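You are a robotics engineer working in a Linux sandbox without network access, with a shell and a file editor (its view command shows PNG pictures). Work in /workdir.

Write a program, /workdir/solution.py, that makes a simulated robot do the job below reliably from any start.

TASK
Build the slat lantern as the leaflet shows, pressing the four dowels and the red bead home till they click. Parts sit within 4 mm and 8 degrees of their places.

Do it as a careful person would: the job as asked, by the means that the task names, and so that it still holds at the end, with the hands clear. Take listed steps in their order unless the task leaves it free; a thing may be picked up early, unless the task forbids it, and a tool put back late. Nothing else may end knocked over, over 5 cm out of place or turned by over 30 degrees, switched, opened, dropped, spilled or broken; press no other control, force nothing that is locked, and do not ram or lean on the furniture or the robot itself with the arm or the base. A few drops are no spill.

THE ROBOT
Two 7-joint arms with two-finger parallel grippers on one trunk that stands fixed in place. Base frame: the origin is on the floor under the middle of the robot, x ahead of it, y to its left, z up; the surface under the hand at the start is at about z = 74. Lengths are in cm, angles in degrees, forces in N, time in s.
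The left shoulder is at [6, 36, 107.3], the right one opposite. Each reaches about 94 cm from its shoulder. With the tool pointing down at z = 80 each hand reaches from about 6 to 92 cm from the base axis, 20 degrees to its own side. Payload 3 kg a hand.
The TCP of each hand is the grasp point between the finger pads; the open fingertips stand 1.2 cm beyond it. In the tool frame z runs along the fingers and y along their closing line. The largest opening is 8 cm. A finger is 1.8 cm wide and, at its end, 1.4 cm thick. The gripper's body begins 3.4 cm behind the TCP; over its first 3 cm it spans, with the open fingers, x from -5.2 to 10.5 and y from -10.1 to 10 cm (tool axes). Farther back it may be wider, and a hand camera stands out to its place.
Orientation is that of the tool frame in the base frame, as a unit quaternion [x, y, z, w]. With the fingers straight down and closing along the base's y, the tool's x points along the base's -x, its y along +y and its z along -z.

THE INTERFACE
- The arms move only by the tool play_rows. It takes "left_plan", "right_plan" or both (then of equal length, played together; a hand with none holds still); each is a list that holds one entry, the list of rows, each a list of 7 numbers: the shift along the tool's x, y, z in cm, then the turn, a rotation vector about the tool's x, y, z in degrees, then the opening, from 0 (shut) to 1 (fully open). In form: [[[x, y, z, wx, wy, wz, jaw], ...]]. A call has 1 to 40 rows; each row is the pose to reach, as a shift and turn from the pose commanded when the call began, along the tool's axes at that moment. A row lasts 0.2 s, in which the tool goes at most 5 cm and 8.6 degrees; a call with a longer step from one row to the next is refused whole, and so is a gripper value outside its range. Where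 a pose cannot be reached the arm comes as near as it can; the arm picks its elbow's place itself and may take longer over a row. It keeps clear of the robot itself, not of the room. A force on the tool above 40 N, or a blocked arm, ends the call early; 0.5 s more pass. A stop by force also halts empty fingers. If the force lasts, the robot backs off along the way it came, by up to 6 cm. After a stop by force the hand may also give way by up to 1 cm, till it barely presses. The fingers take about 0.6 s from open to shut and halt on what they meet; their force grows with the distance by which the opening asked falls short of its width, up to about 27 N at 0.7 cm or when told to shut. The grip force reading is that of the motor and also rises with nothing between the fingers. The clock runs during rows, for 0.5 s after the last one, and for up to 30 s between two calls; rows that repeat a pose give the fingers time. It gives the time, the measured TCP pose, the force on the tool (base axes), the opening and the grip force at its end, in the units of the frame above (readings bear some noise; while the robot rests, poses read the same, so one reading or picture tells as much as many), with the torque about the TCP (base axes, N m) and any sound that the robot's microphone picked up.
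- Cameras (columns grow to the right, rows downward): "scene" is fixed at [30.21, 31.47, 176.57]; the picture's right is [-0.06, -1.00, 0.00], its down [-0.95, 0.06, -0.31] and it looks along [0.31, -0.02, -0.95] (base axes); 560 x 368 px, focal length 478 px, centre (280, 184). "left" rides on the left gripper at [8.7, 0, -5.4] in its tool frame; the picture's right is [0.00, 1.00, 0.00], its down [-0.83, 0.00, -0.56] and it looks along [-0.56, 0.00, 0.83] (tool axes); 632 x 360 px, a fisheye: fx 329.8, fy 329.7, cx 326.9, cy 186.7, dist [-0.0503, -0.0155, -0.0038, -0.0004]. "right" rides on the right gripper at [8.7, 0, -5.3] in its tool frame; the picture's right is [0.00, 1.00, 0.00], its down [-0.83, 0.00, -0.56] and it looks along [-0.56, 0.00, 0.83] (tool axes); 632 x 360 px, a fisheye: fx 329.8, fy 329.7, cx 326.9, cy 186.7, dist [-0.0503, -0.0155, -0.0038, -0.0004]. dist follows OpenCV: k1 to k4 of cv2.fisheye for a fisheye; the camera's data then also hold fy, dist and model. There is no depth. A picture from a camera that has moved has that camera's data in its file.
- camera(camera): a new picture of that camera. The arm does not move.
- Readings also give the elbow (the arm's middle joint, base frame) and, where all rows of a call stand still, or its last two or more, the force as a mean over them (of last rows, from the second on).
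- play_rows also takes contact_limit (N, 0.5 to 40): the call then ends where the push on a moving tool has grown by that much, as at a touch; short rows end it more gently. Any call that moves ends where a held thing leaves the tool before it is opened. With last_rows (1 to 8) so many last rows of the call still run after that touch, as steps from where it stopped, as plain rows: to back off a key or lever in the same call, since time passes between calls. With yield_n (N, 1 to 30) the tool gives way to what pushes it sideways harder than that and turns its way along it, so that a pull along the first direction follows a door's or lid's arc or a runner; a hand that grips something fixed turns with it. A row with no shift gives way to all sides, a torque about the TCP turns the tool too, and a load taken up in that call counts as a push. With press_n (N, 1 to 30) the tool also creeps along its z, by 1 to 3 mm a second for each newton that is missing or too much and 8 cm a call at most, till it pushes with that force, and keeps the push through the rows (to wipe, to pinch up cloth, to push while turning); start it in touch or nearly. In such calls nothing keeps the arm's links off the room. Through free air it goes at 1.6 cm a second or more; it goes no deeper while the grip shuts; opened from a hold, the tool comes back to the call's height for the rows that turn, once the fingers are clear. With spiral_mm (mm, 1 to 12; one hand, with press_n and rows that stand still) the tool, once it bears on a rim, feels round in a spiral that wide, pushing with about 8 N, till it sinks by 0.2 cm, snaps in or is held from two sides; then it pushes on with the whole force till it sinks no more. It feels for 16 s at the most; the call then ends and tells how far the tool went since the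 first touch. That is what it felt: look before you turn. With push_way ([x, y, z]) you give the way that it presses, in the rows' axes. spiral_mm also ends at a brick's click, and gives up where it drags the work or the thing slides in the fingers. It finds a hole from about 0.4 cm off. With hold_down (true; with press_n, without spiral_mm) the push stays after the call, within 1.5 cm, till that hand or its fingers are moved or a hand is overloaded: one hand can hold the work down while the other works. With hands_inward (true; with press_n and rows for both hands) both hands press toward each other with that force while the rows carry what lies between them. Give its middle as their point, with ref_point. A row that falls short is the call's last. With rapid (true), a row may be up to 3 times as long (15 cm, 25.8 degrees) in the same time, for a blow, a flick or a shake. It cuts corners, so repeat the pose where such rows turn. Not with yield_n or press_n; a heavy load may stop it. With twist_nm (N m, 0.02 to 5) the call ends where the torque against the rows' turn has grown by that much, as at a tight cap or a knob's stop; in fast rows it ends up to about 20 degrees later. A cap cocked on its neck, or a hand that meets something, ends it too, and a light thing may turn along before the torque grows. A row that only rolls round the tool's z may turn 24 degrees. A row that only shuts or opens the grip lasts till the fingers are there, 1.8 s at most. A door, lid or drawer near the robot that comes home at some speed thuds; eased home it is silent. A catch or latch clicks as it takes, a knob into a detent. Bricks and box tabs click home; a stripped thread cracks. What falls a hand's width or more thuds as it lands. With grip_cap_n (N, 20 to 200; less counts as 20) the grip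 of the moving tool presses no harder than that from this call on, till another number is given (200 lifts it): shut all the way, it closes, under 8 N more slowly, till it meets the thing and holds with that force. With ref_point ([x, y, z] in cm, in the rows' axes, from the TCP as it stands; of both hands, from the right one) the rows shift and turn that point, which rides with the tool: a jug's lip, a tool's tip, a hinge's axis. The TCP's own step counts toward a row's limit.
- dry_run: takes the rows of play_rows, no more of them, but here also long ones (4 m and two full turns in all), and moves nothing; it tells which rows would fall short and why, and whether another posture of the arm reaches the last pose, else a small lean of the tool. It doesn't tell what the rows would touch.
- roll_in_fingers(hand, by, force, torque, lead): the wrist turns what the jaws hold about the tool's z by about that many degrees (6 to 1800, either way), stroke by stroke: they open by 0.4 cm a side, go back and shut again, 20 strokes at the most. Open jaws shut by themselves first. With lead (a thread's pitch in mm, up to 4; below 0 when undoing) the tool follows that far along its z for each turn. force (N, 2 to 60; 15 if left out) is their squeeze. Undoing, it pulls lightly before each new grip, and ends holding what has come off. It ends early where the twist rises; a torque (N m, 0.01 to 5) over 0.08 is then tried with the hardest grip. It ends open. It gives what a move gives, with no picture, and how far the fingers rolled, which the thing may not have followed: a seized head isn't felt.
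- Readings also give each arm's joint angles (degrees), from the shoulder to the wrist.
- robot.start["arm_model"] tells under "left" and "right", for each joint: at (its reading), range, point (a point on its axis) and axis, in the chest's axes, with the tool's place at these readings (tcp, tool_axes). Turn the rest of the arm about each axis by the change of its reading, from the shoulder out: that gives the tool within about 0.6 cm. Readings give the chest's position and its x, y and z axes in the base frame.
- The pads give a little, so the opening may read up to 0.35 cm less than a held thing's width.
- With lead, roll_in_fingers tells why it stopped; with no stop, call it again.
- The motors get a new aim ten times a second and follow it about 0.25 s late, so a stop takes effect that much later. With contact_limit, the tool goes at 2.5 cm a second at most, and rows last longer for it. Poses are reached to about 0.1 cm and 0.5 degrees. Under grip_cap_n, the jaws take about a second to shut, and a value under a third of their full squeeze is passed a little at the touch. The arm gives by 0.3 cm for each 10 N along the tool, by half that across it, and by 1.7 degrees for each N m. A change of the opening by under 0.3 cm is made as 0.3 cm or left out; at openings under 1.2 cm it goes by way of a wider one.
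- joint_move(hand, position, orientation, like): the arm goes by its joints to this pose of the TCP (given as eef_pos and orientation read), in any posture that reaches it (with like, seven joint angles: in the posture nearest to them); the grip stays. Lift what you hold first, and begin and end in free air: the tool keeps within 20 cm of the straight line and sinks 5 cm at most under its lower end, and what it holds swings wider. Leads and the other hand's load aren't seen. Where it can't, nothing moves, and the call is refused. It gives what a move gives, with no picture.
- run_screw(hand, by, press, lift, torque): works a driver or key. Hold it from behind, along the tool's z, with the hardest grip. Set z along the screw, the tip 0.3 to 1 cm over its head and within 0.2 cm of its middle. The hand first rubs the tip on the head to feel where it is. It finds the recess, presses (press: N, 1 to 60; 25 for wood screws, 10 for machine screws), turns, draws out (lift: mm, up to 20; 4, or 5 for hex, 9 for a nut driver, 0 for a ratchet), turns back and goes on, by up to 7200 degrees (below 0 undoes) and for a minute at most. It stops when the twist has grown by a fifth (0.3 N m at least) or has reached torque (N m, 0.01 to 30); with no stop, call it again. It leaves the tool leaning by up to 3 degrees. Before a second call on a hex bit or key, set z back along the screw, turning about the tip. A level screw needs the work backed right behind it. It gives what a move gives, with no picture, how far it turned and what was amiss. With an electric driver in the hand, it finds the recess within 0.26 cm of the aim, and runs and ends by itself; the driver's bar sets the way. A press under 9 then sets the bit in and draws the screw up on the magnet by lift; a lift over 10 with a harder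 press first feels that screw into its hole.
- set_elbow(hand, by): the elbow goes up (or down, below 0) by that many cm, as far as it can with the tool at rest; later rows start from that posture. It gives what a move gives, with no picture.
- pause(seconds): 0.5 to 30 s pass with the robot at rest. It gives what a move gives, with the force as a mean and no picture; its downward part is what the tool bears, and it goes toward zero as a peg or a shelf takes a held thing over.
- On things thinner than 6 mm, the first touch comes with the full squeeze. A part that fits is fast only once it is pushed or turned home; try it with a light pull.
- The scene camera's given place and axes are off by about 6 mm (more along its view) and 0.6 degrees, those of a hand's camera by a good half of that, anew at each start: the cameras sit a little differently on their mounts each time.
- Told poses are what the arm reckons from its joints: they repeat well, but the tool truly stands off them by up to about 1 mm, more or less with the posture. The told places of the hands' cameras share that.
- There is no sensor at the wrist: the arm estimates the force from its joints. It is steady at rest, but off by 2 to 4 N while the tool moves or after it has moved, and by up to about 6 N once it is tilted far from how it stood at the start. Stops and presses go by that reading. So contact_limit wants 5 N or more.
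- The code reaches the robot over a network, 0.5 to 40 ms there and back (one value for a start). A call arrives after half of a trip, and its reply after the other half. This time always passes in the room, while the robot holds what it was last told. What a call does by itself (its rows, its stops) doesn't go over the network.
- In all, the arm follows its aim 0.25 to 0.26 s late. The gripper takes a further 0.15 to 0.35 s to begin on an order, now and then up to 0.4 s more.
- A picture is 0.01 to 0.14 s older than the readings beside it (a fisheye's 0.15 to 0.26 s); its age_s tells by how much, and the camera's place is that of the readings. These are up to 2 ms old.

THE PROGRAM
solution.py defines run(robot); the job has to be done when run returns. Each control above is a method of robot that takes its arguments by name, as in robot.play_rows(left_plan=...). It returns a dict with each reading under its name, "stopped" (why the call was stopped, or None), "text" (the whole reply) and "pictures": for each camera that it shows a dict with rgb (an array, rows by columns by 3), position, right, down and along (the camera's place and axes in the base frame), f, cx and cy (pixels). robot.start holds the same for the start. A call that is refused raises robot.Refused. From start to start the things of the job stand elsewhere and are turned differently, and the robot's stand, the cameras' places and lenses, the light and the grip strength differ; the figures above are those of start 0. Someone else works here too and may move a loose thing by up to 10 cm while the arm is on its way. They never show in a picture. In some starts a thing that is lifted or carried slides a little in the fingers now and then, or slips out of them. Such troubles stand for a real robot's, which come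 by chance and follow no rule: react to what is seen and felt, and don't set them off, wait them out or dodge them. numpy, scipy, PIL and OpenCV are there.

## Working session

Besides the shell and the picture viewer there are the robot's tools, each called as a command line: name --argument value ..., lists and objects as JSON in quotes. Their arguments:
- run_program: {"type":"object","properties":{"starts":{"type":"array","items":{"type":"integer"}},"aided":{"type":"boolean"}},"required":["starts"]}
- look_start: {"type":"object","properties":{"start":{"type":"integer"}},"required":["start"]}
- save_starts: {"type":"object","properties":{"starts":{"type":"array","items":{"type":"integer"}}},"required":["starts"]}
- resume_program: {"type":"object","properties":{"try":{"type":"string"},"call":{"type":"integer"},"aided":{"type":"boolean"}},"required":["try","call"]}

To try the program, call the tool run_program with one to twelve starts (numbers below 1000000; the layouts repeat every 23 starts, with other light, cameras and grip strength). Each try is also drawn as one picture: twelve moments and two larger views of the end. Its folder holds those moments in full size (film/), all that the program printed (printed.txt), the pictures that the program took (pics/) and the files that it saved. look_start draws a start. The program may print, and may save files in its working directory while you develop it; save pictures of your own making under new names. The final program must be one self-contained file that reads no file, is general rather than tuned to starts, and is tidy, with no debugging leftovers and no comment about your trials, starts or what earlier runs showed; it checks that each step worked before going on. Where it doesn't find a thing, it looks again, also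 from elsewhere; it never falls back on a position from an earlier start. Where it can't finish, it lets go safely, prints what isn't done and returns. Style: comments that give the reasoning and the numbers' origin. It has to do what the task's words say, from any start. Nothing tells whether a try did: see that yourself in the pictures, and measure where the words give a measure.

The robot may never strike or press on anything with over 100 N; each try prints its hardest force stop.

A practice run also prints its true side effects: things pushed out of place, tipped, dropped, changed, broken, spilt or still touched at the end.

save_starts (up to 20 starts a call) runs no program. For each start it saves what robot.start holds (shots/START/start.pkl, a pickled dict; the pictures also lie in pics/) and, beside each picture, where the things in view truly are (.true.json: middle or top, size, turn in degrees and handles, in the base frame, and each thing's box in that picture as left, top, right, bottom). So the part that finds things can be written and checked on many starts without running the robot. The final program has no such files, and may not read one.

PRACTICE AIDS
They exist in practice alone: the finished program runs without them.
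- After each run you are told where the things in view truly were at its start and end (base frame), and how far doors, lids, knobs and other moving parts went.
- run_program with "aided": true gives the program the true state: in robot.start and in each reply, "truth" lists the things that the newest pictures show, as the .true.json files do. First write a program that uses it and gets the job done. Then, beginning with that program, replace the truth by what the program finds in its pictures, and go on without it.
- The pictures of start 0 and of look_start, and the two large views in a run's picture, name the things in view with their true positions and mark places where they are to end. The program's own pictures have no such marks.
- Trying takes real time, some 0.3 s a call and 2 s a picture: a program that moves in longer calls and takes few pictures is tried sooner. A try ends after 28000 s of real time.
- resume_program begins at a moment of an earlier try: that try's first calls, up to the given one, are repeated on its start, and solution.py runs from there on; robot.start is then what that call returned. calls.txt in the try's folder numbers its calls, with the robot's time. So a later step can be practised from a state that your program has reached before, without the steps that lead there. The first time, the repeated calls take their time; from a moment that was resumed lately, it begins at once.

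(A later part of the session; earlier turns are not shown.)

run_program --starts '[115,116,117,118,119,120,121,122,123,124,125,126]'

```text
start 115: the program ran to its end; ended at 1146 s after 502 calls; force stops 0; side effects: none; picture: runs/029_start115/film.png
truly, at the start (base frame, cm): lantern base middle [73.5, 26.0, 75.5], turned -90.0 degrees; battery tea light middle [88.0, -1.6, 75.7], turned -119.0 degrees; cut bottle shade middle [63.9, 11.6, 77.3], turned -73.0 degrees; red slat middle [60.8, 49.5, 74.7], turned 13.0 degrees; red slat middle [76.1, 58.6, 74.7], turned 0.0 degrees; orange slat middle [74.1, 37.6, 74.7], turned -176.0 degrees; orange slat middle [74.2, 42.0, 74.7], turned 4.0 degrees; yellow slat middle [62.1, 58.1, 74.7], turned 9.0 degrees; yellow slat middle [73.7, 47.7, 74.7], turned 0.0 degrees; green slat middle [55.4, 30.2, 74.7], turned -97.0 degrees; green slat middle [85.3, 51.8, 74.7], turned -8.0 degrees; blue slat middle [61.8, 39.6, 74.7], turned 79.0 degrees; blue slat middle [55.2, 13.7, 74.7], turned 97.0 degrees; lantern roof middle [66.8, -2.6, 75.8], turned -39.0 degrees; dowel middle [79.5, 9.5, 79.5], turned 180.0 degrees; dowel middle [79.5, 5.5, 79.5], turned 180.0 degrees
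truly, at the end (base frame, cm): lantern base middle [73.8, 25.8, 75.5], turned -91.0 degrees; cut bottle shade middle [73.9, 25.8, 79.7], turned -48.0 degrees; red slat middle [78.1, 25.7, 77.1], turned -91.0 degrees; red slat middle [69.4, 25.9, 77.1], turned -91.0 degrees; orange slat middle [73.9, 30.1, 78.6], turned 179.0 degrees; orange slat middle [73.7, 21.5, 78.6], turned -1.0 degrees; yellow slat middle [69.4, 25.9, 80.1], turned -91.0 degrees; yellow slat middle [78.0, 25.7, 80.1], turned -91.0 degrees; green slat middle [73.8, 30.1, 81.6], turned 179.0 degrees; green slat middle [73.6, 21.5, 81.6], turned -1.0 degrees; blue slat middle [69.5, 26.0, 83.1], turned -91.0 degrees; blue slat middle [78.1, 25.7, 83.1], turned 88.0 degrees; lantern roof middle [73.7, 25.7, 85.7], turned -2.0 degrees; dowel middle [77.9, 21.4, 80.1], turned 179.0 degrees; dowel middle [78.2, 30.0, 80.1], turned 164.0 degrees; dowel middle [69.3, 21.6, 80.1], turned -151.0 degrees
the right hand fell short of its goal
The lantern is built.

start 116: the program ran to its end; ended at 888 s after 418 calls; force stops 0; side effects: none; picture: runs/029_start116/film.png
truly, at the start (base frame, cm): lantern base middle [74.5, 15.6, 75.5], turned -86.0 degrees; battery tea light middle [60.1, 4.5, 75.7], turned 14.0 degrees; cut bottle shade middle [68.5, 2.6, 77.3], turned -168.0 degrees; red slat middle [59.2, 12.4, 74.7], turned 7.0 degrees; red slat middle [79.1, 49.0, 74.7], turned 0.0 degrees; orange slat middle [61.5, 28.0, 74.7], turned 1.0 degrees; orange slat middle [74.5, 31.3, 74.7], turned 2.0 degrees; yellow slat middle [64.5, 46.9, 74.7], turned 8.0 degrees; yellow slat middle [74.9, 38.9, 74.7], turned 0.0 degrees; green slat middle [61.8, 37.5, 74.7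], turned 5.0 degrees; green slat middle [78.7, 44.9, 74.7], turned -2.0 degrees; blue slat middle [61.1, 32.9, 74.7], turned 2.0 degrees; blue slat middle [75.1, 26.3, 74.7], turned -4.0 degrees; lantern roof middle [62.5, -12.9, 75.8], turned -60.0 degrees; dowel middle [79.5, -0.5, 79.5], turned 180.0 degrees; dowel middle [79.5, -4.5, 79.5], turned 180.0 degrees
truly, at the end (base frame, cm): lantern base middle [74.4, 15.6, 75.5], turned -86.0 degrees; cut bottle shade middle [74.5, 15.5, 79.7], turned -151.0 degrees; red slat middle [78.8, 15.8, 77.1], turned -86.0 degrees; red slat middle [70.1, 15.3, 77.1], turned -86.0 degrees; orange slat middle [74.8, 11.3, 78.6], turned 3.0 degrees; orange slat middle [74.1, 19.9, 78.6], turned 4.0 degrees; yellow slat middle [70.2, 15.4, 80.1], turned -86.0 degrees; yellow slat middle [78.7, 15.9, 80.1], turned -86.0 degrees; green slat middle [74.8, 11.3, 81.6], turned 4.0 degrees; green slat middle [74.2, 19.8, 81.6], turned 4.0 degrees; blue slat middle [70.2, 15.2, 83.1], turned -86.0 degrees; blue slat middle [78.7, 15.9, 83.1], turned -86.0 degrees; lantern roof middle [74.6, 15.6, 85.7], turned 4.0 degrees; dowel middle [69.9, 19.6, 80.1], turned -167.0 degrees; dowel middle [70.5, 11.0, 80.1], turned -161.0 degrees; dowel middle [78.5, 20.2, 80.1], turned -145.0 degrees
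The lantern is built.

start 117: the program ran to its end; ended at 744 s after 308 calls; force stops 0; side effects: ln light broken; picture: runs/029_start117/film.png
truly, at the start (base frame, cm): lantern base middle [74.4, 17.9, 75.5], turned -87.0 degrees; battery tea light middle [78.3, 6.5, 75.7], turned 106.0 degrees; cut bottle shade middle [65.7, 1.9, 77.3], turned -141.0 degrees; red slat middle [53.6, 44.1, 74.7], turned -88.0 degrees; red slat middle [69.6, 43.0, 74.7], turned -9.0 degrees; orange slat middle [62.1, 28.8, 74.7], turned 3.0 degrees; orange slat middle [76.0, 32.5, 74.7], turned 0.0 degrees; yellow slat middle [63.8, 48.1, 74.7], turned -5.0 degrees; yellow slat middle [71.8, 36.8, 74.7], turned 9.0 degrees; green slat middle [60.7, 13.9, 74.7], turned 77.0 degrees; green slat middle [83.9, 42.7, 74.7], turned 173.0 degrees; blue slat middle [61.5, 32.5, 74.7], turned 0.0 degrees; blue slat middle [75.9, 28.9, 74.7], turned -3.0 degrees; lantern roof middle [63.6, -12.9, 75.8], turned 4.0 degrees; dowel middle [79.5, -0.5, 79.5], turned 180.0 degrees; dowel middle [79.5, -4.5, 79.5], turned 180.0 degrees
truly, at the end (base frame, cm): lantern base middle [74.4, 17.9, 75.5], turned -87.0 degrees; battery tea light middle [54.1, 12.8, 75.7], turned 100.0 degrees; cut bottle shade middle [65.7, 1.9, 77.3], turned -141.0 degrees; red slat middle [53.6, 44.1, 74.7], turned -88.0 degrees; red slat middle [69.6, 43.0, 74.7], turned -9.0 degrees; orange slat middle [62.1, 28.8, 74.7], turned 3.0 degrees; orange slat middle [76.0, 32.5, 74.7], turned 0.0 degrees; yellow slat middle [63.8, 48.1, 74.7], turned -5.0 degrees; yellow slat middle [71.8, 36.8, 74.7], turned 9.0 degrees; green slat middle [60.7, 13.9, 74.7], turned 77.0 degrees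; green slat middle [83.9, 42.7, 74.7], turned 173.0 degrees; blue slat middle [61.5, 32.5, 74.7], turned 0.0 degrees; blue slat middle [75.9, 28.9, 74.7], turned -3.0 degrees; lantern roof middle [63.6, -12.9, 75.8], turned 4.0 degrees; dowel middle [79.5, -0.5, 79.5], turned 180.0 degrees; dowel middle [79.5, -4.5, 79.5], turned 180.0 degrees
the fingers missed the tea light
the fingers missed the tea light
the fingers missed the tea light
the fingers missed the tea light
the fingers missed the tea light
the fingers missed the tea light
the fingers missed the tea light
the fingers missed the tea light
the fingers missed the tea light
Not done: tea light, shade, dowel, red slat, orange slat, yellow slat, green slat, blue slat, roof, bead

start 118: the program ran to its end; ended at 813 s after 382 calls; force stops 0; side effects: none; picture: runs/029_start118/film.png
truly, at the start (base frame, cm): lantern base middle [74.1, 16.5, 75.5], turned -96.0 degrees; battery tea light middle [59.4, 0.9, 75.7], turned 90.0 degrees; cut bottle shade middle [58.6, 9.7, 77.3], turned -83.0 degrees; red slat middle [59.5, 41.9, 74.7], turned 9.0 degrees; red slat middle [59.9, 18.7, 74.7], turned 179.0 degrees; orange slat middle [59.5, 28.9, 74.7], turned 0.0 degrees; orange slat middle [74.7, 32.5, 74.7], turned 16.0 degrees; yellow slat middle [59.9, 47.8, 74.7], turned -6.0 degrees; yellow slat middle [77.9, 48.2, 74.7], turned 25.0 degrees; green slat middle [59.4, 37.3, 74.7], turned -4.0 degrees; green slat middle [75.6, 39.8, 74.7], turned 20.0 degrees; blue slat middle [60.9, 33.0, 74.7], turned 0.0 degrees; blue slat middle [75.6, 27.0, 74.7], turned -8.0 degrees; lantern roof middle [66.8, -9.7, 75.8], turned -13.0 degrees; dowel middle [79.5, -0.5, 79.5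], turned 180.0 degrees; dowel middle [79.5, -4.5, 79.5], turned 180.0 degrees
truly, at the end (base frame, cm): lantern base middle [74.0, 16.6, 75.5], turned -95.0 degrees; cut bottle shade middle [74.0, 16.5, 79.7], turned -77.0 degrees; red slat middle [78.4, 16.2, 77.1], turned -95.0 degrees; red slat middle [69.7, 16.9, 77.1], turned 85.0 degrees; orange slat middle [74.5, 20.9, 78.6], turned -5.0 degrees; orange slat middle [73.7, 12.3, 78.6], turned -5.0 degrees; yellow slat middle [78.4, 16.2, 80.1], turned -95.0 degrees; yellow slat middle [69.8, 16.9, 80.1], turned -95.0 degrees; green slat middle [73.8, 12.3, 81.6], turned -5.0 degrees; green slat middle [74.5, 20.8, 81.6], turned -4.0 degrees; blue slat middle [78.3, 16.2, 83.1], turned -95.0 degrees; blue slat middle [69.8, 16.9, 83.1], turned -95.0 degrees; lantern roof middle [74.2, 16.5, 85.7], turned -5.0 degrees; dowel middle [70.2, 21.2, 80.1], turned -176.0 degrees; dowel middle [69.4, 12.6, 80.1], turned -154.0 degrees; dowel middle [78.7, 20.5, 80.1], turned -139.0 degrees
The lantern is built.

start 119: the program ran to its end; ended at 1120 s after 498 calls; force stops 0; side effects: none; picture: runs/029_start119/film.png
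truly, at the start (base frame, cm): lantern base middle [74.0, 16.9, 75.5], turned 175.0 degrees; battery tea light middle [73.1, 3.7, 75.7], turned -118.0 degrees; cut bottle shade middle [60.5, 9.9, 77.3], turned -110.0 degrees; red slat middle [61.2, 43.0, 74.7], turned -3.0 degrees; red slat middle [82.1, 47.8, 74.7], turned 3.0 degrees; orange slat middle [58.3, 19.0, 74.7], turned -19.0 degrees; orange slat middle [75.8, 31.4, 74.7], turned -3.0 degrees; yellow slat middle [60.7, 48.1, 74.7], turned 0.0 degrees; yellow slat middle [75.7, 36.2, 74.7], turned 6.0 degrees; green slat middle [67.2, 34.2, 74.7], turned 88.0 degrees; green slat middle [84.8, 43.0, 74.7], turned 7.0 degrees; blue slat middle [58.9, 29.2, 74.7], turned 13.0 degrees; blue slat middle [76.0, 27.5, 74.7], turned 0.0 degrees; lantern roof middle [91.9, -18.0, 75.8], turned 74.0 degrees; dowel middle [79.5, -0.5, 79.5], turned -180.0 degrees; dowel middle [79.5, -4.5, 79.5], turned -180.0 degrees
truly, at the end (base frame, cm): lantern base middle [74.0, 16.9, 75.5], turned 175.0 degrees; cut bottle shade middle [74.0, 16.9, 79.7], turned -105.0 degrees; red slat middle [73.6, 12.7, 77.1], turned -4.0 degrees; red slat middle [74.4, 21.2, 77.1], turned -5.0 degrees; orange slat middle [78.3, 16.5, 78.6], turned -95.0 degrees; orange slat middle [69.6, 17.2, 78.6], turned -95.0 degrees; yellow slat middle [74.4, 21.1, 80.1], turned -5.0 degrees; yellow slat middle [73.6, 12.6, 80.1], turned -5.0 degrees; green slat middle [69.8, 17.3, 81.6], turned -95.0 degrees; green slat middle [78.4, 16.6, 81.6], turned -95.0 degrees; blue slat middle [73.6, 12.6, 83.1], turned -5.0 degrees; blue slat middle [74.4, 21.2, 83.1], turned -5.0 degrees; lantern roof middle [74.1, 16.8, 85.7], turned 175.0 degrees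; dowel middle [70.1, 21.5, 80.2], turned -173.0 degrees; dowel middle [69.3, 13.0, 80.1], turned -155.0 degrees; dowel middle [78.6, 20.8, 80.2], turned -140.0 degrees
the left hand was stopped on its way (stopped in row 7 (left hand): the held thing left the tool; the commanded pose is now the measured one)
the left hand was stopped on its way (stopped in row 20 (left hand): the held thing left the tool; the commanded pose is now the measured one)
The lantern is built.

start 120: the program ran to its end; ended at 910 s after 405 calls; force stops 0; side effects: none; picture: runs/029_start120/film.png
truly, at the start (base frame, cm): lantern base middle [71.9, 15.3, 75.5], turned -93.0 degrees; battery tea light middle [72.5, -8.5, 75.7], turned 139.0 degrees; cut bottle shade middle [70.9, 0.8, 77.3], turned -78.0 degrees; red slat middle [61.5, 42.5, 74.7], turned 0.0 degrees; red slat middle [78.9, 48.3, 74.7], turned 0.0 degrees; orange slat middle [60.2, 5.1, 74.7], turned 84.0 degrees; orange slat middle [75.4, 34.0, 74.7], turned 1.0 degrees; yellow slat middle [61.7, 46.4, 74.7], turned 178.0 degrees; yellow slat middle [76.0, 37.5, 74.7], turned 0.0 degrees; green slat middle [61.2, 36.8, 74.7], turned 0.0 degrees; green slat middle [74.8, 42.7, 74.7], turned -1.0 degrees; blue slat middle [60.9, 32.6, 74.7], turned 1.0 degrees; blue slat middle [66.7, 27.3, 74.7], turned 9.0 degrees; lantern roof middle [60.8, -14.2, 75.8], turned -163.0 degrees; dowel middle [79.5, -0.5, 79.5], turned -180.0 degrees; dowel middle [79.5, -4.5, 79.5], turned -180.0 degrees
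truly, at the end (base frame, cm): lantern base middle [71.8, 15.4, 75.5], turned -93.0 degrees; cut bottle shade middle [71.8, 15.4, 79.8], turned -67.0 degrees; red slat middle [76.1, 15.2, 77.1], turned -93.0 degrees; red slat middle [67.5, 15.7, 77.1], turned -92.0 degrees; orange slat middle [71.6, 11.2, 78.6], turned 178.0 degrees; orange slat middle [72.1, 19.7, 78.6], turned -3.0 degrees; yellow slat middle [67.5, 15.6, 80.1], turned 88.0 degrees; yellow slat middle [76.1, 15.2, 80.1], turned -93.0 degrees; green slat middle [71.6, 11.0, 81.6], turned -2.0 degrees; green slat middle [72.0, 19.7, 81.6], turned -2.0 degrees; blue slat middle [76.1, 15.2, 83.1], turned -92.0 degrees; blue slat middle [67.5, 15.5, 83.1], turned 88.0 degrees; lantern roof middle [71.9, 15.2, 85.7], turned 178.0 degrees; dowel middle [67.7, 19.9, 80.1], turned -173.0 degrees; dowel middle [67.3, 11.3, 80.1], turned -153.0 degrees; dowel middle [76.3, 19.5, 80.1], turned -153.0 degrees
The lantern is built.

start 121: the program ran to its end; ended at 975 s after 438 calls; force stops 0; side effects: none; picture: runs/029_start121/film.png
truly, at the start (base frame, cm): lantern base middle [73.5, 16.0, 75.5], turned -90.0 degrees; battery tea light middle [77.3, -18.3, 75.7], turned 108.0 degrees; cut bottle shade middle [90.4, -14.3, 77.3], turned -7.0 degrees; red slat middle [60.2, 43.4, 74.7], turned -2.0 degrees; red slat middle [80.3, 46.5, 74.7], turned 4.0 degrees; orange slat middle [59.5, 18.2, 74.7], turned 175.0 degrees; orange slat middle [75.8, 31.1, 74.7], turned 11.0 degrees; yellow slat middle [61.0, 48.3, 74.7], turned -1.0 degrees; yellow slat middle [75.1, 38.6, 74.7], turned -4.0 degrees; green slat middle [60.5, 38.7, 74.7], turned -5.0 degrees; green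 slat middle [75.5, 42.4, 74.7], turned 1.0 degrees; blue slat middle [61.1, 33.1, 74.7], turned -6.0 degrees; blue slat middle [74.7, 2.3, 74.7], turned 88.0 degrees; lantern roof middle [64.3, -11.0, 75.8], turned 82.0 degrees; dowel middle [79.5, -0.5, 79.5], turned -180.0 degrees; dowel middle [79.5, -4.5, 79.5], turned -180.0 degrees
truly, at the end (base frame, cm): lantern base middle [73.5, 16.0, 75.5], turned -90.0 degrees; cut bottle shade middle [73.6, 16.0, 79.7], turned 20.0 degrees; red slat middle [77.8, 16.0, 77.1], turned -90.0 degrees; red slat middle [69.2, 16.1, 77.1], turned -90.0 degrees; orange slat middle [73.5, 11.6, 78.6], turned 180.0 degrees; orange slat middle [73.5, 20.3, 78.6], turned 0.0 degrees; yellow slat middle [69.2, 15.9, 80.1], turned -90.0 degrees; yellow slat middle [77.8, 15.9, 80.1], turned -90.0 degrees; green slat middle [73.5, 11.7, 81.6], turned 0.0 degrees; green slat middle [73.5, 20.2, 81.6], turned 0.0 degrees; blue slat middle [77.8, 16.0, 83.1], turned -91.0 degrees; blue slat middle [69.3, 16.0, 83.1], turned 90.0 degrees; lantern roof middle [73.6, 15.9, 85.7], turned 90.0 degrees; dowel middle [69.2, 20.3, 80.1], turned -171.0 degrees; dowel middle [69.2, 11.7, 80.1], turned -150.0 degrees; dowel middle [77.8, 20.3, 80.2], turned -151.0 degrees
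The lantern is built.

start 122: the program ran to its end; ended at 862 s after 406 calls; force stops 0; side effects: none; picture: runs/029_start122/film.png
truly, at the start (base frame, cm): lantern base middle [73.6, 15.9, 75.5], turned -85.0 degrees; battery tea light middle [68.7, -2.3, 75.7], turned -152.0 degrees; cut bottle shade middle [61.5, 5.4, 77.3], turned -85.0 degrees; red slat middle [62.2, 19.4, 74.7], turned 91.0 degrees; red slat middle [82.8, 47.2, 74.7], turned -3.0 degrees; orange slat middle [57.2, 20.5, 74.7], turned 105.0 degrees; orange slat middle [75.3, 30.0, 74.7], turned 31.0 degrees; yellow slat middle [62.4, 42.2, 74.7], turned 13.0 degrees; yellow slat middle [76.0, 37.5, 74.7], turned 0.0 degrees; green slat middle [62.6, 37.1, 74.7], turned 2.0 degrees; green slat middle [76.0, 41.6, 74.7], turned -5.0 degrees; blue slat middle [62.7, 30.5, 74.7], turned 8.0 degrees; blue slat middle [74.3, 5.2, 74.7], turned 7.0 degrees; lantern roof middle [64.6, -12.5, 75.8], turned -92.0 degrees; dowel middle [79.5, -0.5, 79.5], turned 180.0 degrees; dowel middle [79.5, -4.5, 79.5], turned 180.0 degrees
truly, at the end (base frame, cm): lantern base middle [73.5, 16.0, 75.5], turned -86.0 degrees; cut bottle shade middle [73.5, 16.1, 79.7], turned -68.0 degrees; red slat middle [77.7, 16.3, 77.1], turned 94.0 degrees; red slat middle [69.3, 15.7, 77.1], turned -86.0 degrees; orange slat middle [73.8, 11.7, 78.6], turned -176.0 degrees; orange slat middle [73.2, 20.3, 78.6], turned 4.0 degrees; yellow slat middle [69.2, 15.7, 80.1], turned -86.0 degrees; yellow slat middle [77.7, 16.3, 80.1], turned -86.0 degrees; green slat middle [73.7, 11.7, 81.6], turned 4.0 degrees; green slat middle [73.2, 20.3, 81.6], turned 5.0 degrees; blue slat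 middle [77.7, 16.3, 83.1], turned -86.0 degrees; blue slat middle [69.1, 15.7, 83.1], turned 94.0 degrees; lantern roof middle [73.5, 16.0, 85.7], turned -86.0 degrees; dowel middle [68.9, 20.0, 80.1], turned -165.0 degrees; dowel middle [69.5, 11.4, 80.2], turned -161.0 degrees; dowel middle [77.4, 20.6, 80.1], turned -145.0 degrees
The lantern is built.

start 123: the program ran to its end; ended at 697 s after 283 calls; force stops 0; side effects: ln light broken; picture: runs/029_start123/film.png
truly, at the start (base frame, cm): lantern base middle [73.2, 14.2, 75.5], turned -95.0 degrees; battery tea light middle [69.7, -5.2, 75.7], turned -117.0 degrees; cut bottle shade middle [60.0, 13.3, 77.3], turned 110.0 degrees; red slat middle [62.0, 43.0, 74.7], turned -7.0 degrees; red slat middle [81.3, 47.0, 74.7], turned 2.0 degrees; orange slat middle [63.1, 25.3, 74.7], turned 18.0 degrees; orange slat middle [75.0, 31.5, 74.7], turned -6.0 degrees; yellow slat middle [65.7, 48.5, 74.7], turned 5.0 degrees; yellow slat middle [74.9, 37.0, 74.7], turned 3.0 degrees; green slat middle [60.7, 38.0, 74.7], turned -2.0 degrees; green slat middle [75.2, 41.9, 74.7], turned -3.0 degrees; blue slat middle [60.7, 31.0, 74.7], turned 4.0 degrees; blue slat middle [75.9, 27.0, 74.7], turned 4.0 degrees; lantern roof middle [59.5, -11.6, 75.8], turned -93.0 degrees; dowel middle [79.5, -0.5, 79.5], turned 180.0 degrees; dowel middle [79.5, -4.5, 79.5], turned 180.0 degrees
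truly, at the end (base frame, cm): lantern base middle [73.2, 14.2, 75.5], turned -95.0 degrees; battery tea light middle [71.6, -0.7, 75.7], turned -111.0 degrees; cut bottle shade middle [60.0, 13.3, 77.3], turned 110.0 degrees; red slat middle [62.0, 43.0, 74.7], turned -7.0 degrees; red slat middle [81.3, 47.0, 74.7], turned 2.0 degrees; orange slat middle [63.1, 25.3, 74.7], turned 18.0 degrees; orange slat middle [75.0, 31.5, 74.7], turned -6.0 degrees; yellow slat middle [65.7, 48.5, 74.7], turned 5.0 degrees; yellow slat middle [74.9, 37.0, 74.7], turned 3.0 degrees; green slat middle [60.7, 38.0, 74.7], turned -2.0 degrees; green slat middle [75.2, 41.9, 74.7], turned -3.0 degrees; blue slat middle [60.7, 31.0, 74.7], turned 4.0 degrees; blue slat middle [75.9, 27.0, 74.7], turned 4.0 degrees; lantern roof middle [59.5, -11.6, 75.8], turned -93.0 degrees; dowel middle [79.5, -0.5, 79.5], turned 180.0 degrees; dowel middle [79.5, -4.5, 79.5], turned 180.0 degrees
the fingers missed the tea light
the fingers missed the tea light
the fingers missed the tea light
the fingers missed the tea light
the tea light isn't where it was
the fingers missed the tea light
the fingers missed the tea light
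the fingers missed the tea light
the fingers missed the tea light
Not done: tea light, shade, dowel, red slat, orange slat, yellow slat, green slat, blue slat, roof, bead

start 124: the program ran to its end; ended at 884 s after 415 calls; force stops 0; side effects: none; picture: runs/029_start124/film.png
truly, at the start (base frame, cm): lantern base middle [74.8, 14.6, 75.5], turned -89.0 degrees; battery tea light middle [73.4, -2.5, 75.7], turned 155.0 degrees; cut bottle shade middle [55.1, 21.6, 77.3], turned -91.0 degrees; red slat middle [60.4, 38.3, 74.7], turned 155.0 degrees; red slat middle [74.7, 47.9, 74.7], turned 1.0 degrees; orange slat middle [62.7, 28.3, 74.7], turned -5.0 degrees; orange slat middle [74.8, 32.7, 74.7], turned 3.0 degrees; yellow slat middle [60.0, 44.2, 74.7], turned 0.0 degrees; yellow slat middle [76.0, 37.5, 74.7], turned 0.0 degrees; green slat middle [60.7, 5.5, 74.7], turned 8.0 degrees; green slat middle [89.3, 42.7, 74.7], turned 168.0 degrees; blue slat middle [61.7, 32.6, 74.7], turned 2.0 degrees; blue slat middle [72.5, 24.0, 74.7], turned -3.0 degrees; lantern roof middle [63.8, -14.9, 75.8], turned -93.0 degrees; dowel middle [79.5, -0.5, 79.5], turned 180.0 degrees; dowel middle [79.5, -4.5, 79.5], turned 180.0 degrees
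truly, at the end (base frame, cm): lantern base middle [74.8, 14.6, 75.5], turned -89.0 degrees; cut bottle shade middle [74.9, 14.6, 79.7], turned -88.0 degrees; red slat middle [79.1, 14.7, 77.1], turned 91.0 degrees; red slat middle [70.5, 14.5, 77.1], turned -90.0 degrees; orange slat middle [75.0, 10.3, 78.6], turned 1.0 degrees; orange slat middle [74.8, 18.9, 78.6], turned 0.0 degrees; yellow slat middle [70.7, 14.5, 80.1], turned -89.0 degrees; yellow slat middle [79.2, 14.6, 80.1], turned -89.0 degrees; green slat middle [74.9, 10.3, 81.6], turned 1.0 degrees; green slat middle [74.8, 18.9, 81.6], turned -179.0 degrees; blue slat middle [79.2, 14.7, 83.1], turned -89.0 degrees; blue slat middle [70.7, 14.6, 83.1], turned 91.0 degrees; lantern roof middle [75.1, 14.7, 85.7], turned -89.0 degrees; dowel middle [70.6, 18.9, 80.1], turned -169.0 degrees; dowel middle [70.7, 10.3, 80.1], turned -164.0 degrees; dowel middle [79.2, 19.0, 80.2], turned -149.0 degrees
the tea light isn't where it was
The lantern is built.

start 125: the program ran to its end; ended at 893 s after 404 calls; force stops 0; side effects: none; picture: runs/029_start125/film.png
truly, at the start (base frame, cm): lantern base middle [73.6, 13.9, 75.5], turned -82.0 degrees; battery tea light middle [72.6, -9.3, 75.7], turned -150.0 degrees; cut bottle shade middle [66.7, 0.8, 77.3], turned 167.0 degrees; red slat middle [61.4, 43.5, 74.7], turned 3.0 degrees; red slat middle [76.5, 45.5, 74.7], turned 93.0 degrees; orange slat middle [58.9, 16.8, 74.7], turned 101.0 degrees; orange slat middle [75.6, 32.1, 74.7], turned -11.0 degrees; yellow slat middle [63.6, 49.1, 74.7], turned 3.0 degrees; yellow slat middle [76.0, 37.5, 74.7], turned 0.0 degrees; green slat middle [59.8, 37.0, 74.7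], turned -8.0 degrees; green slat middle [84.9, 44.6, 74.7], turned -86.0 degrees; blue slat middle [62.1, 31.8, 74.7], turned -5.0 degrees; blue slat middle [70.2, 25.1, 74.7], turned -16.0 degrees; lantern roof middle [60.3, -11.1, 75.8], turned -168.0 degrees; dowel middle [79.5, -0.5, 79.5], turned -180.0 degrees; dowel middle [79.5, -4.5, 79.5], turned -180.0 degrees
truly, at the end (base frame, cm): lantern base middle [73.4, 14.0, 75.5], turned -82.0 degrees; cut bottle shade middle [73.5, 14.0, 79.7], turned 175.0 degrees; red slat middle [77.7, 14.6, 77.1], turned -82.0 degrees; red slat middle [69.2, 13.4, 77.1], turned -82.0 degrees; orange slat middle [72.8, 18.3, 78.6], turned -172.0 degrees; orange slat middle [74.0, 9.7, 78.6], turned 8.0 degrees; yellow slat middle [69.2, 13.4, 80.1], turned -82.0 degrees; yellow slat middle [77.7, 14.6, 80.1], turned -82.0 degrees; green slat middle [74.0, 9.7, 81.6], turned 8.0 degrees; green slat middle [72.9, 18.2, 81.6], turned 8.0 degrees; blue slat middle [77.7, 14.6, 83.1], turned -81.0 degrees; blue slat middle [69.2, 13.4, 83.1], turned 98.0 degrees; lantern roof middle [73.5, 13.8, 85.7], turned -172.0 degrees; dowel middle [68.6, 17.6, 80.1], turned -178.0 degrees; dowel middle [69.8, 9.1, 80.1], turned -157.0 degrees; dowel middle [77.1, 18.8, 80.1], turned -142.0 degrees
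the fingers missed the orange slat
The lantern is built.

start 126: the program ran to its end; ended at 1088 s after 494 calls; force stops 0; side effects: none; picture: runs/029_start126/film.png
truly, at the start (base frame, cm): lantern base middle [74.1, 17.6, 75.5], turned -85.0 degrees; battery tea light middle [64.9, -2.1, 75.7], turned -92.0 degrees; cut bottle shade middle [60.4, 10.9, 77.3], turned 56.0 degrees; red slat middle [62.4, 44.0, 74.7], turned -1.0 degrees; red slat middle [81.4, 46.8, 74.7], turned 9.0 degrees; orange slat middle [59.3, 23.5, 74.7], turned -67.0 degrees; orange slat middle [74.7, 32.9, 74.7], turned -2.0 degrees; yellow slat middle [61.6, 48.9, 74.7], turned -1.0 degrees; yellow slat middle [76.0, 37.5, 74.7], turned 0.0 degrees; green slat middle [60.4, 38.5, 74.7], turned -12.0 degrees; green slat middle [76.4, 41.5, 74.7], turned 5.0 degrees; blue slat middle [61.0, 32.7, 74.7], turned -1.0 degrees; blue slat middle [74.8, 28.6, 74.7], turned -8.0 degrees; lantern roof middle [62.6, -13.5, 75.8], turned 16.0 degrees; dowel middle [79.5, -0.5, 79.5], turned 180.0 degrees; dowel middle [79.5, -4.5, 79.5], turned 180.0 degrees
truly, at the end (base frame, cm): lantern base middle [74.1, 17.6, 75.5], turned -85.0 degrees; cut bottle shade middle [74.1, 17.8, 79.7], turned 74.0 degrees; red slat middle [78.3, 18.0, 77.1], turned -85.0 degrees; red slat middle [69.7, 17.2, 77.1], turned -85.0 degrees; orange slat middle [73.6, 21.9, 78.6], turned 5.0 degrees; orange slat middle [74.4, 13.3, 78.6], turned 5.0 degrees; yellow slat middle [69.8, 17.2, 80.1], turned -85.0 degrees; yellow slat middle [78.3, 18.0, 80.1], turned -85.0 degrees; green slat middle [74.5, 13.4, 81.6], turned 5.0 degrees; green slat middle [73.7, 21.9, 81.6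], turned 5.0 degrees; blue slat middle [78.4, 18.0, 83.1], turned -85.0 degrees; blue slat middle [69.8, 17.3, 83.1], turned -85.0 degrees; lantern roof middle [74.2, 17.6, 85.7], turned 5.0 degrees; dowel middle [69.4, 21.5, 80.1], turned -167.0 degrees; dowel middle [70.2, 13.0, 80.1], turned -159.0 degrees; dowel middle [78.0, 22.3, 80.2], turned -145.0 degrees
the left hand was stopped on its way (stopped in row 11 (left hand): the held thing left the tool; the commanded pose is now the measured one)
The lantern is built.
```

```bash
cd /workdir && head -c 3500 runs/029_start117/trace.txt | cut -c1-220; echo; echo ======; grep -v -E "travel|posture" runs/029_start123/trace.txt | cut -c1-200 | head -30
```

```text
[4] travel left 2 None [58.9  35.07 97.02] [ -1.8   4.3   2.8 129.3  -0.7  46.5   1.5] [ 16.59  35.91 138.21]
[6] travel left 3 None [ 72.85  37.19 101.96] [-2.4 30.3  1.8 81.5 -0.9 78.2 -0.6] [ 29.    36.69 130.4 ]
[8] travel left 2 None [71.01 21.1  95.09] [  0.3  28.3  14.6  98.1  -8.6  54.7 -51.6] [ 28.02  33.8  131.29]
[10] travel left 2 None [68.91 15.11 94.01] [14.1 27.7  4.9 99.8 -2.9 52.5 20. ] [ 27.1   30.   131.51]
[12] travel left 3 None [70.9   9.07 94.91] [25.  34.1 -3.1 87.6  2.3 58.5 76.3] [ 28.4   26.01 128.81]
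[14] travel left 3 None [60.85 -0.91 99.03] [25.1 24.2 10.2 97.8 -5.  58.5 22.1] [ 23.8   25.99 132.79]
[17] travel right 2 None [ 58.86 -12.85  99.9 ] [ 18.8   9.4   5.1 117.6  -1.1  53.1  24.1] [ 18.31 -31.   137.09]
[19] travel right 3 None [ 76.9 -17.  101.9] [13.2 41.6  2.3 63.8 -0.1 79.4 15.2] [ 32.31 -29.49 125.5 ]
[21] travel right 2 None [64.87  1.07 95.97] [ 20.9  32.9  13.9  89.1  -8.7  59.4 -17.8] [ 27.6  -25.6  129.52]
[23] travel right 3 None [66.91 -6.85 97.04] [26.  27.6 -0.6 95.1  0.4 57.3 55.3] [ 25.69 -26.41 131.48]
[25] ===== tea light : build tea light left [78.32  6.49 74.  ] 4 0 5.26 (0.00,0.00,2.40 r[  -0.   -0. -105.])
[29] travel left 2 None [77.86  6.6  82.65] [19.2 57.3  4.6 67.  -4.8 51.8  2. ] [ 35.1   25.21 117.39]
[30] refit tea light 0.96 [0.02 0.03 0.  ] 0.00
[31] down None [-0.02 -0.01 -0.04] [-0.5  0.8  0.8] [19.6 66.1  4.1 61.  -4.9 49.1  2.3]
[32] gripped tea light 3.25 [-0.6  0.8  0.8] (0.10,-0.00,2.02 r[  -0. -176.   -0.])
[34] TROUBLE the fingers missed the tea light
[35] travel left 3 None [58.01 35.7  97.02] [  3.8   2.9  -3.5 131.1   0.2  46.    0. ] [ 15.78  35.8  138.4 ]
[37] travel left 3 None [ 71.99  37.77 101.97] [ 1.7 28.6 -4.  84.2  1.5 77.3 -2.3] [ 28.29  35.89 131.09]
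[39] travel left 2 None [70.04 21.67 95.14] [  4.1  25.9   9.5 101.2  -4.9  53.2 -54.4] [ 26.99  33.08 132.17]
[41] travel left 2 None [67.97 15.7  94.03] [ 17.7  25.9   0.5 102.6  -0.1  51.5  17.8] [ 26.21  29.51 132.09]
[43] travel left 3 None [70.05  9.72 94.87] [28.3 32.4 -7.2 90.9  4.3 57.1 74.9] [ 27.51  25.6  129.63]
[45] travel left 3 None [60.04 -0.33 99.03] [ 28.5  22.1   6.1 100.7  -2.8  57.2  20.8] [ 22.7   25.9  133.52]
[48] travel right 2 None [ 58.04 -12.34  99.87] [ 21.1   8.6   3.4 118.7  -0.4  52.8  24.8] [ 17.81 -30.9  137.29]
[50] travel right 3 None [ 76.   -16.31 102.  ] [17.1 39.8 -2.6 66.6  3.  78.5 14.1] [ 31.5  -28.61 126.31]
[52] travel right 2 None [64.1   1.79 96.  ] [ 25.5  31.8   9.3  90.4  -6.   58.3 -18.3] [ 26.7  -24.7  129.92]
[54] travel right 3 None [65.98 -6.32 97.  ] [30.4 26.5 -4.8 97.   2.7 56.3 54.4] [ 24.81 -25.69 131.91]
[56] refit base 0.89 [-0.02 -0.01  0.  ] -0.10
[56] refit roof 0.82 [-0.01  0.02  0.  ] -0.02
[56] refit shade 0.74 [0.   0.02 0.  ] 0.00
[56] refit red slat 0.99 [ 0.01 -0.    0.  ] -0.04
[56] refit red slat 0.98 [-0.    0.01  0.  ] -0.09
[56] refit orange slat 0.84 [-0.01  0.01  0.  ] 0.03
[56] refit orange slat 0.78 [-0.    0.02  0.  ] 0.03
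[56] refit yellow slat 0.89 [0.01 0.01 0.  ] -0.02
[56] refit yellow slat 0.92 [0.01 0.01 0.  ] -0.14
[56] refit green slat 0.99 [0.01 0.02 0.  ] -0.00
[56] refit green slat 0.97 [-0.    0.01  0.  ] -0.07
[56] refit blue slat 0.81 [0.   0.02 0.  ] -0.13
[56] refit blue slat 0.83 [-0.    0.01  0.  ] 0.07
[56] refit tea light 0.94 [-0.02 -0.01  0.  ] 0.00
[56] refit bead 1.00 [0.   0.02 0.  ] 0.00
[56] ===== tea light : build tea light left [78.33  6.51 74.  ] 12 0 5.26 (0.00,0.00,2.40 r[  -0.   -0.

======
[25] ===== tea light : build tea light left [69.53 -5.29 74.  ] 0 0 5.26 (0.00,0.00,2.40 r[  -0.   -0. -105.])
[30] refit tea light 0.96 [0.03 0.09 0.  ] 0.00
[31] down None [-0.01  0.01  0.02] [-0.4  1.5  0.9] [ 27.1  63.2   8.8  66.1 -10.3  51.4   4.9]
[32] gripped tea light 3.22 [-0.4  1.5  0.8] (-0.02,0.00,2.02 r[  0.  179.9  -0. ])
[34] TROUBLE the fingers missed the tea light
[56] refit base 0.94 [ 0.02 -0.    0.  ] 0.02
[56] refit roof 0.68 [0.01 0.02 0.  ] -0.02
[56] refit shade 0.76 [0.02 0.03 0.  ] 0.00
[56] refit red slat 0.99 [0.01 0.01 0.  ] 0.06
[56] refit red slat 1.00 [0.02 0.03 0.  ] 0.06
[56] refit orange slat 0.74 [0.02 0.03 0.  ] 0.28
[56] refit orange slat 0.76 [0.01 0.02 0.  ] -0.12
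[56] refit yellow slat 0.92 [-0.02  0.02  0.  ] 0.08
[56] refit yellow slat 0.89 [0.   0.01 0.  ] -0.02
[56] refit green slat 0.92 [0.   0.01 0.  ] -0.03
[56] refit green slat 0.98 [0.02 0.01 0.  ] -0.01
[56] refit blue slat 0.83 [0.01 0.02 0.  ] -0.08
[56] refit blue slat 0.82 [0.01 0.01 0.  ] 0.14
[56] refit tea light 0.83 [-0.08 -0.14  0.  ] 0.00
[56] refit bead 0.98 [0.01 0.   0.  ] 0.00
[56] ===== tea light : build tea light left [69.48 -5.34 74.  ] 0 0 5.26 (0.00,0.00,2.40 r[  -0.   -0. -105.])
[61] refit tea light 0.61 [-0.02 -0.01  0.  ] 0.00
[62] down None [-0.06 -0.05 -0.08] [-0.1  2.5  0.9] [29.3 63.   5.8 66.2 -6.4 51.1 17.8]
[63] gripped tea light 3.15 [0.  2.6 1. ] (-0.04,-0.00,1.92 r[  -0. -180.   -0.])
[65] TROUBLE the fingers missed the tea light
[87] refit base 0.94 [-0.02 -0.01  0.  ] -0.00
[87] refit roof 0.71 [-0.01 -0.    0.  ] -0.01
[87] refit shade 0.72 [-0.01 -0.02  0.  ] 0.00
[87] refit red slat 1.00 [ 0.   -0.01  0.  ] -0.07
[87] refit red slat 1.00 [ 0.01 -0.02  0.  ] 0.01
```

```bash
cd /workdir && for r in 029_start117 029_start123; do echo $r; grep -E "gripped|=====|down " runs/$r/trace.txt | cut -c1-190; done; for r in runs/029_*; do grep -h -A12 "===== tea light" $r/trace.txt | grep -E "gripped tea" | cut -c1-150 | sed "s|^|$r |"; done | head -40
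```

```text
029_start117
[25] ===== tea light : build tea light left [78.32  6.49 74.  ] 4 0 5.26 (0.00,0.00,2.40 r[  -0.   -0. -105.])
[31] down None [-0.02 -0.01 -0.04] [-0.5  0.8  0.8] [19.6 66.1  4.1 61.  -4.9 49.1  2.3]
[32] gripped tea light 3.25 [-0.6  0.8  0.8] (0.10,-0.00,2.02 r[  -0. -176.   -0.])
[56] ===== tea light : build tea light left [78.33  6.51 74.  ] 12 0 5.26 (0.00,0.00,2.40 r[  -0.   -0. -105.])
[62] down None [-0.    0.07 -0.01] [-0.7  1.5  1.3] [ 21.   61.6   1.2  71.7   3.9  35.4 -19. ]
[63] gripped tea light 3.16 [-0.7  1.5  1.3] (0.30,-0.00,2.13 r[  -0.  -168.2   -0. ])
[88] ===== tea light : build tea light left [78.34  6.52 74.  ] 20 0 5.26 (0.00,0.00,2.40 r[  -0.   -0. -105.])
[94] down None [-0.   -0.04  0.03] [-0.4  1.5  0.8] [21.6 59.   0.6 80.4 -0.4 20.7 -0.2]
[95] gripped tea light 3.11 [-0.5  1.5  0.7] (0.64,-0.00,2.18 r[  -0.  -160.1   -0. ])
[119] ===== tea light : build tea light left [78.35  6.62 74.  ] 20 0 5.26 (0.00,0.00,2.40 r[  -0.   -0. -105.])
[125] down None [-0.02 -0.1  -0.01] [-0.9  0.8  0.8] [26.9 59.3 -5.6 79.8 -3.8 22.  21.1]
[126] gripped tea light 3.14 [-0.2 -0.2  0. ] (0.61,0.00,2.15 r[   0. -160.    0.])
[150] ===== tea light : build tea light left [78.38  6.78 74.  ] -20 0 5.26 (0.00,0.00,2.40 r[  -0.   -0. -105.])
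[157] down None [-0.05 -0.09 -0.03] [0.5 1.4 1.1] [  24.9   59.3   -3.4   79.6   -7.1   21.9 -157.1]
[158] gripped tea light 3.09 [0.5 1.5 1.2] (-0.58,0.00,2.14 r[  0.  159.9  -0. ])
[185] ===== tea light : build tea light left [78.36  6.77 74.  ] -20 0 5.26 (0.00,0.00,2.40 r[  -0.   -0. -105.])
[192] down None [ 0.   -0.03  0.  ] [0.3 0.8 1.5] [  16.3   59.4    6.6   80.1  -12.3   21.  -172.3]
[193] gripped tea light 3.05 [0.2 0.8 1.5] (-0.64,0.00,2.15 r[  0.  159.9  -0. ])
[219] ===== tea light : build tea light left [78.37  6.81 74.  ] -36 0 5.26 (0.00,0.00,2.40 r[  -0.   -0. -165.])
[226] down None [-0.   -0.01 -0.06] [-2.1 -0.4  0.5] [  26.    59.6   -9.2   84.5  -43.     2.6 -121. ]
[227] gripped tea light 3.11 [-2.  -0.2  0.1] (-1.09,-0.00,1.98 r[ -0.  144.4   0. ])
[253] ===== tea light : shift tea light left [78.38  6.85 74.  ] 0 4 5.26 (55.00,12.70,74.00 r[  0.   0. -30.])
[259] down None [-0.04  0.02 -0.04] [0.  0.5 0.7] [21.6 67.1  0.3 56.   0.1 57.3 -0.4]
[260] gripped tea light 0.57 [1.2 0.6 0.3] (-0.31,-0.00,3.26 r[ -0.  179.7   0. ])
[268] ===== tea light : build tea light left [54.17 12.96 74.  ] 0 0 5.26 (0.00,0.00,2.40 r[  -0.   -0. -105.])
[273] down None [ 0.08 -0.02 -0.08] [-1.3  0.6 -0.2] [ 24.1  31.7   1.2 128.1  -2.9  20.2   2.3]
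[274] gripped tea light 3.07 [-1.3  0.6 -0.2] (0.08,0.00,1.92 r[   0. -180.    0.])
[298] ===== tea light : build tea light left [54.12 12.8  74.  ] 0 0 5.26 (0.00,0.00,2.40 r[  -0.   -0. -105.])
[304] down None [ 0.06 -0.01  0.1 ] [-1.5  0.7  0.1] [ 30.5  31.6  -4.  128.1   5.4  20.7  11.5]
[305] gripped tea light 3.09 [-0.8  0.3  0.1] (0.05,0.00,2.10 r[  0.  179.8  -0. ])
029_start123
[25] ===== tea light : build tea light left [69.53 -5.29 74.  ] 0 0 5.26 (0.00,0.00,2.40 r[  -0.   -0. -105.])
[31] down None [-0.01  0.01  0.02] [-0.4  1.5  0.9] [ 27.1  63.2   8.8  66.1 -10.3  51.4   4.9]
[32] gripped tea light 3.22 [-0.4  1.5  0.8] (-0.02,0.00,2.02 r[  0.  179.9  -0. ])
[56] ===== tea light : build tea light left [69.48 -5.34 74.  ] 0 0 5.26 (0.00,0.00,2.40 r[  -0.   -0. -105.])
[62] down None [-0.06 -0.05 -0.08] [-0.1  2.5  0.9] [29.3 63.   5.8 66.2 -6.4 51.1 17.8]
[63] gripped tea light 3.15 [0.  2.6 1. ] (-0.04,-0.00,1.92 r[  -0. -180.   -0.])
[87] ===== tea light : build tea light left [69.38 -5.61 74.  ] 0 0 5.26 (0.00,0.00,2.40 r[  -0.   -0. -105.])
[93] down None [0.02 0.02 0.07] [ 1.3  1.9 -1.6] [ 31.4  62.8   2.8  66.1  -3.5  51.  -13.8]
[94] gripped tea light 3.06 [ 0.3  2.1 -0.6] (0.01,0.00,2.07 r[   0.  -179.8    0. ])
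[119] ===== tea light : build tea light left [69.18 -5.82 74.  ] 0 0 5.26 (0.00,0.00,2.40 r[  -0.   -0. -105.])
[125] down None [-0.03 -0.04  0.02] [-0.4  1.8  0.8] [30.7 63.   4.3 65.8 -4.8 51.6 32. ]
[126] gripped tea light 3.09 [-0.5  1.8  0.8] (-0.04,-0.00,2.02 r[ -0.  179.8   0. ])
[151] ===== tea light : build tea light left [69.3  -5.86 74.  ] 0 0 5.26 (0.00,0.00,2.40 r[  -0.   -0. -105.])
[179] ===== tea light : build tea light left [71.98  0.05 74.  ] 0 0 5.26 (0.00,0.00,2.40 r[  -0.   -0. -105.])
[185] down None [0.03 0.03 0.  ] [-0.9  0.7  1.1] [26.5 61.5  2.9 68.7 -3.2 49.9  1.1]
[186] gripped tea light 2.96 [-0.1  0.7  0.7] (0.01,-0.00,2.00 r[ -0.  179.9   0. ])
[210] ===== tea light : build tea light left [71.77 -0.1  74.  ] 0 0 5.26 (0.00,0.00,2.40 r[  -0.   -0. -105.])
[216] down None [-0.03 -0.05  0.01] [-0.3  0.1  1.4] [31.1 61.1 -3.3 69.5  4.  49.6 13.4]
[217] gripped tea light 2.99 [-0.4  0.   1.3] (-0.02,-0.00,2.01 r[ -0.  179.9   0. ])
[242] ===== tea light : build tea light left [71.72 -0.42 74.  ] 0 0 5.26 (0.00,0.00,2.40 r[  -0.   -0. -105.])
[248] down None [-0.06 -0.05  0.02] [-0.5  2.   0.7] [ 26.6  61.4   3.5  68.9  -3.9  49.8 -13.1]
[249] gripped tea light 3.02 [-0.4  2.1  0.7] (-0.01,0.00,2.02 r[   0.  -179.9    0. ])
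[273] ===== tea light : build tea light left [71.46 -0.69 74.  ] 0 0 5.26 (0.00,0.00,2.40 r[  -0.   -0. -105.])
[279] down None [-0.01  0.07  0.  ] [-0.3  1.9 -0.1] [30.6 61.1 -2.  69.4  1.9 49.5 -0.9]
[280] gripped tea light 2.96 [-0.3  1.9 -0.1] (-0.04,0.00,2.00 r[   0.  -179.9    0. ])
runs/029_start115 [73] gripped tea light 0.64 [-0.1 -0.3  1.1] (-2.06,-0.00,3.00 r[ -0.  136.1   0. ])
runs/029_start115 [90] gripped tea light 3.32 [-1.8 -0.3  1. ] (0.02,0.00,1.94 r[  0.  179.9  -0. ])
runs/029_start116 [32] gripped tea light 3.51 [ 1.6 -0.5  0.9] (-0.02,0.00,1.98 r[  0. 180.   0.])
runs/029_start117 [32] gripped tea light 3.25 [-0.6  0.8  0.8] (0.10,-0.00,2.02 r[  -0. -176.   -0.])
runs/029_start117 [63] gripped tea light 3.16 [-0.7  1.5  1.3] (0.30,-0.00,2.13 r[  -0.  -168.2   -0. ])
runs/029_start117 [95] gripped tea light 3.11 [-0.5  1.5  0.7] (0.64,-0.00,2.18 r[  -0.  -160.1   -0. ])
runs/029_start117 [126] gripped tea light 3.14 [-0.2 -0.2  0. ] (0.61,0.00,2.15 r[   0. -160.    0.])
runs/029_start117 [158] gripped tea light 3.09 [0.5 1.5 1.2] (-0.58,0.00,2.14 r[  0.  159.9  -0. ])
runs/029_start117 [193] gripped tea light 3.05 [0.2 0.8 1.5] (-0.64,0.00,2.15 r[  0.  159.9  -0. ])
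runs/029_start117 [227] gripped tea light 3.11 [-2.  -0.2  0.1] (-1.09,-0.00,1.98 r[ -0.  144.4   0. ])
runs/029_start117 [260] gripped tea light 0.57 [1.2 0.6 0.3] (-0.31,-0.00,3.26 r[ -0.  179.7   0. ])
runs/029_start117 [274] gripped tea light 3.07 [-1.3  0.6 -0.2] (0.08,0.00,1.92 r[   0. -180.    0.])
runs/029_start117 [305] gripped tea light 3.09 [-0.8  0.3  0.1] (0.05,0.00,2.10 r[  0.  179.8  -0. ])
runs/029_start118 [32] gripped tea light 3.51 [-0.2 -0.1  0.8] (0.01,-0.00,2.01 r[  -0.  -179.8   -0. ])
runs/029_start119 [32] gripped tea light 3.54 [ 0.5 -1.2  0.6] (-0.17,-0.00,2.00 r[ -0.  176.3   0. ])
runs/029_start120 [32] gripped tea light 3.51 [-0.5 -0.4 -0.1] (0.56,0.00,2.23 r[   0.  -160.1    0. ])
runs/029_start121 [32] gripped tea light 3.51 [-0.9  2.3  1.8] (0.09,-0.00,2.06 r[  -0.  -176.1   -0. ])
runs/029_start121 [48] gripped tea light 3.51 [-0.4 -0.3  0.7] (-0.05,-0.00,2.06 r[ -0.  179.9   0. ])
runs/029_start122 [32] gripped tea light 3.53 [-0.7 -0.5 -0.1] (0.03,0.00,2.01 r[   0.  -179.7    0. ])
runs/029_start123 [32] gripped tea light 3.22 [-0.4  1.5  0.8] (-0.02,0.00,2.02 r[  0.  179.9  -0. ])
runs/029_start123 [63] gripped tea light 3.15 [0.  2.6 1. ] (-0.04,-0.00,1.92 r[  -0. -180.   -0.])
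runs/029_start123 [94] gripped tea light 3.06 [ 0.3  2.1 -0.6] (0.01,0.00,2.07 r[   0.  -179.8    0. ])
runs/029_start123 [126] gripped tea light 3.09 [-0.5  1.8  0.8] (-0.04,-0.00,2.02 r[ -0.  179.8   0. ])
runs/029_start123 [186] gripped tea light 2.96 [-0.1  0.7  0.7] (0.01,-0.00,2.00 r[ -0.  179.9   0. ])
runs/029_start123 [217] gripped tea light 2.99 [-0.4  0.   1.3] (-0.02,-0.00,2.01 r[ -0.  179.9   0. ])
runs/029_start123 [249] gripped tea light 3.02 [-0.4  2.1  0.7] (-0.01,0.00,2.02 r[   0.  -179.9    0. ])
runs/029_start123 [280] gripped tea light 2.96 [-0.3  1.9 -0.1] (-0.04,0.00,2.00 r[   0.  -179.9    0. ])
runs/029_start124 [59] gripped tea light 3.53 [-2.1  1.5  1.5] (-0.01,0.00,1.93 r[  0. 180.  -0.])
runs/029_start125 [32] gripped tea light 3.42 [0.3 0.9 0.1] (0.41,-0.00,2.12 r[  -0.  -167.9   -0. ])
runs/029_start126 [32] gripped tea light 3.54 [ 0.8  0.7 -0.3] (-0.03,-0.00,2.03 r[ -0.  179.7   0. ])
```

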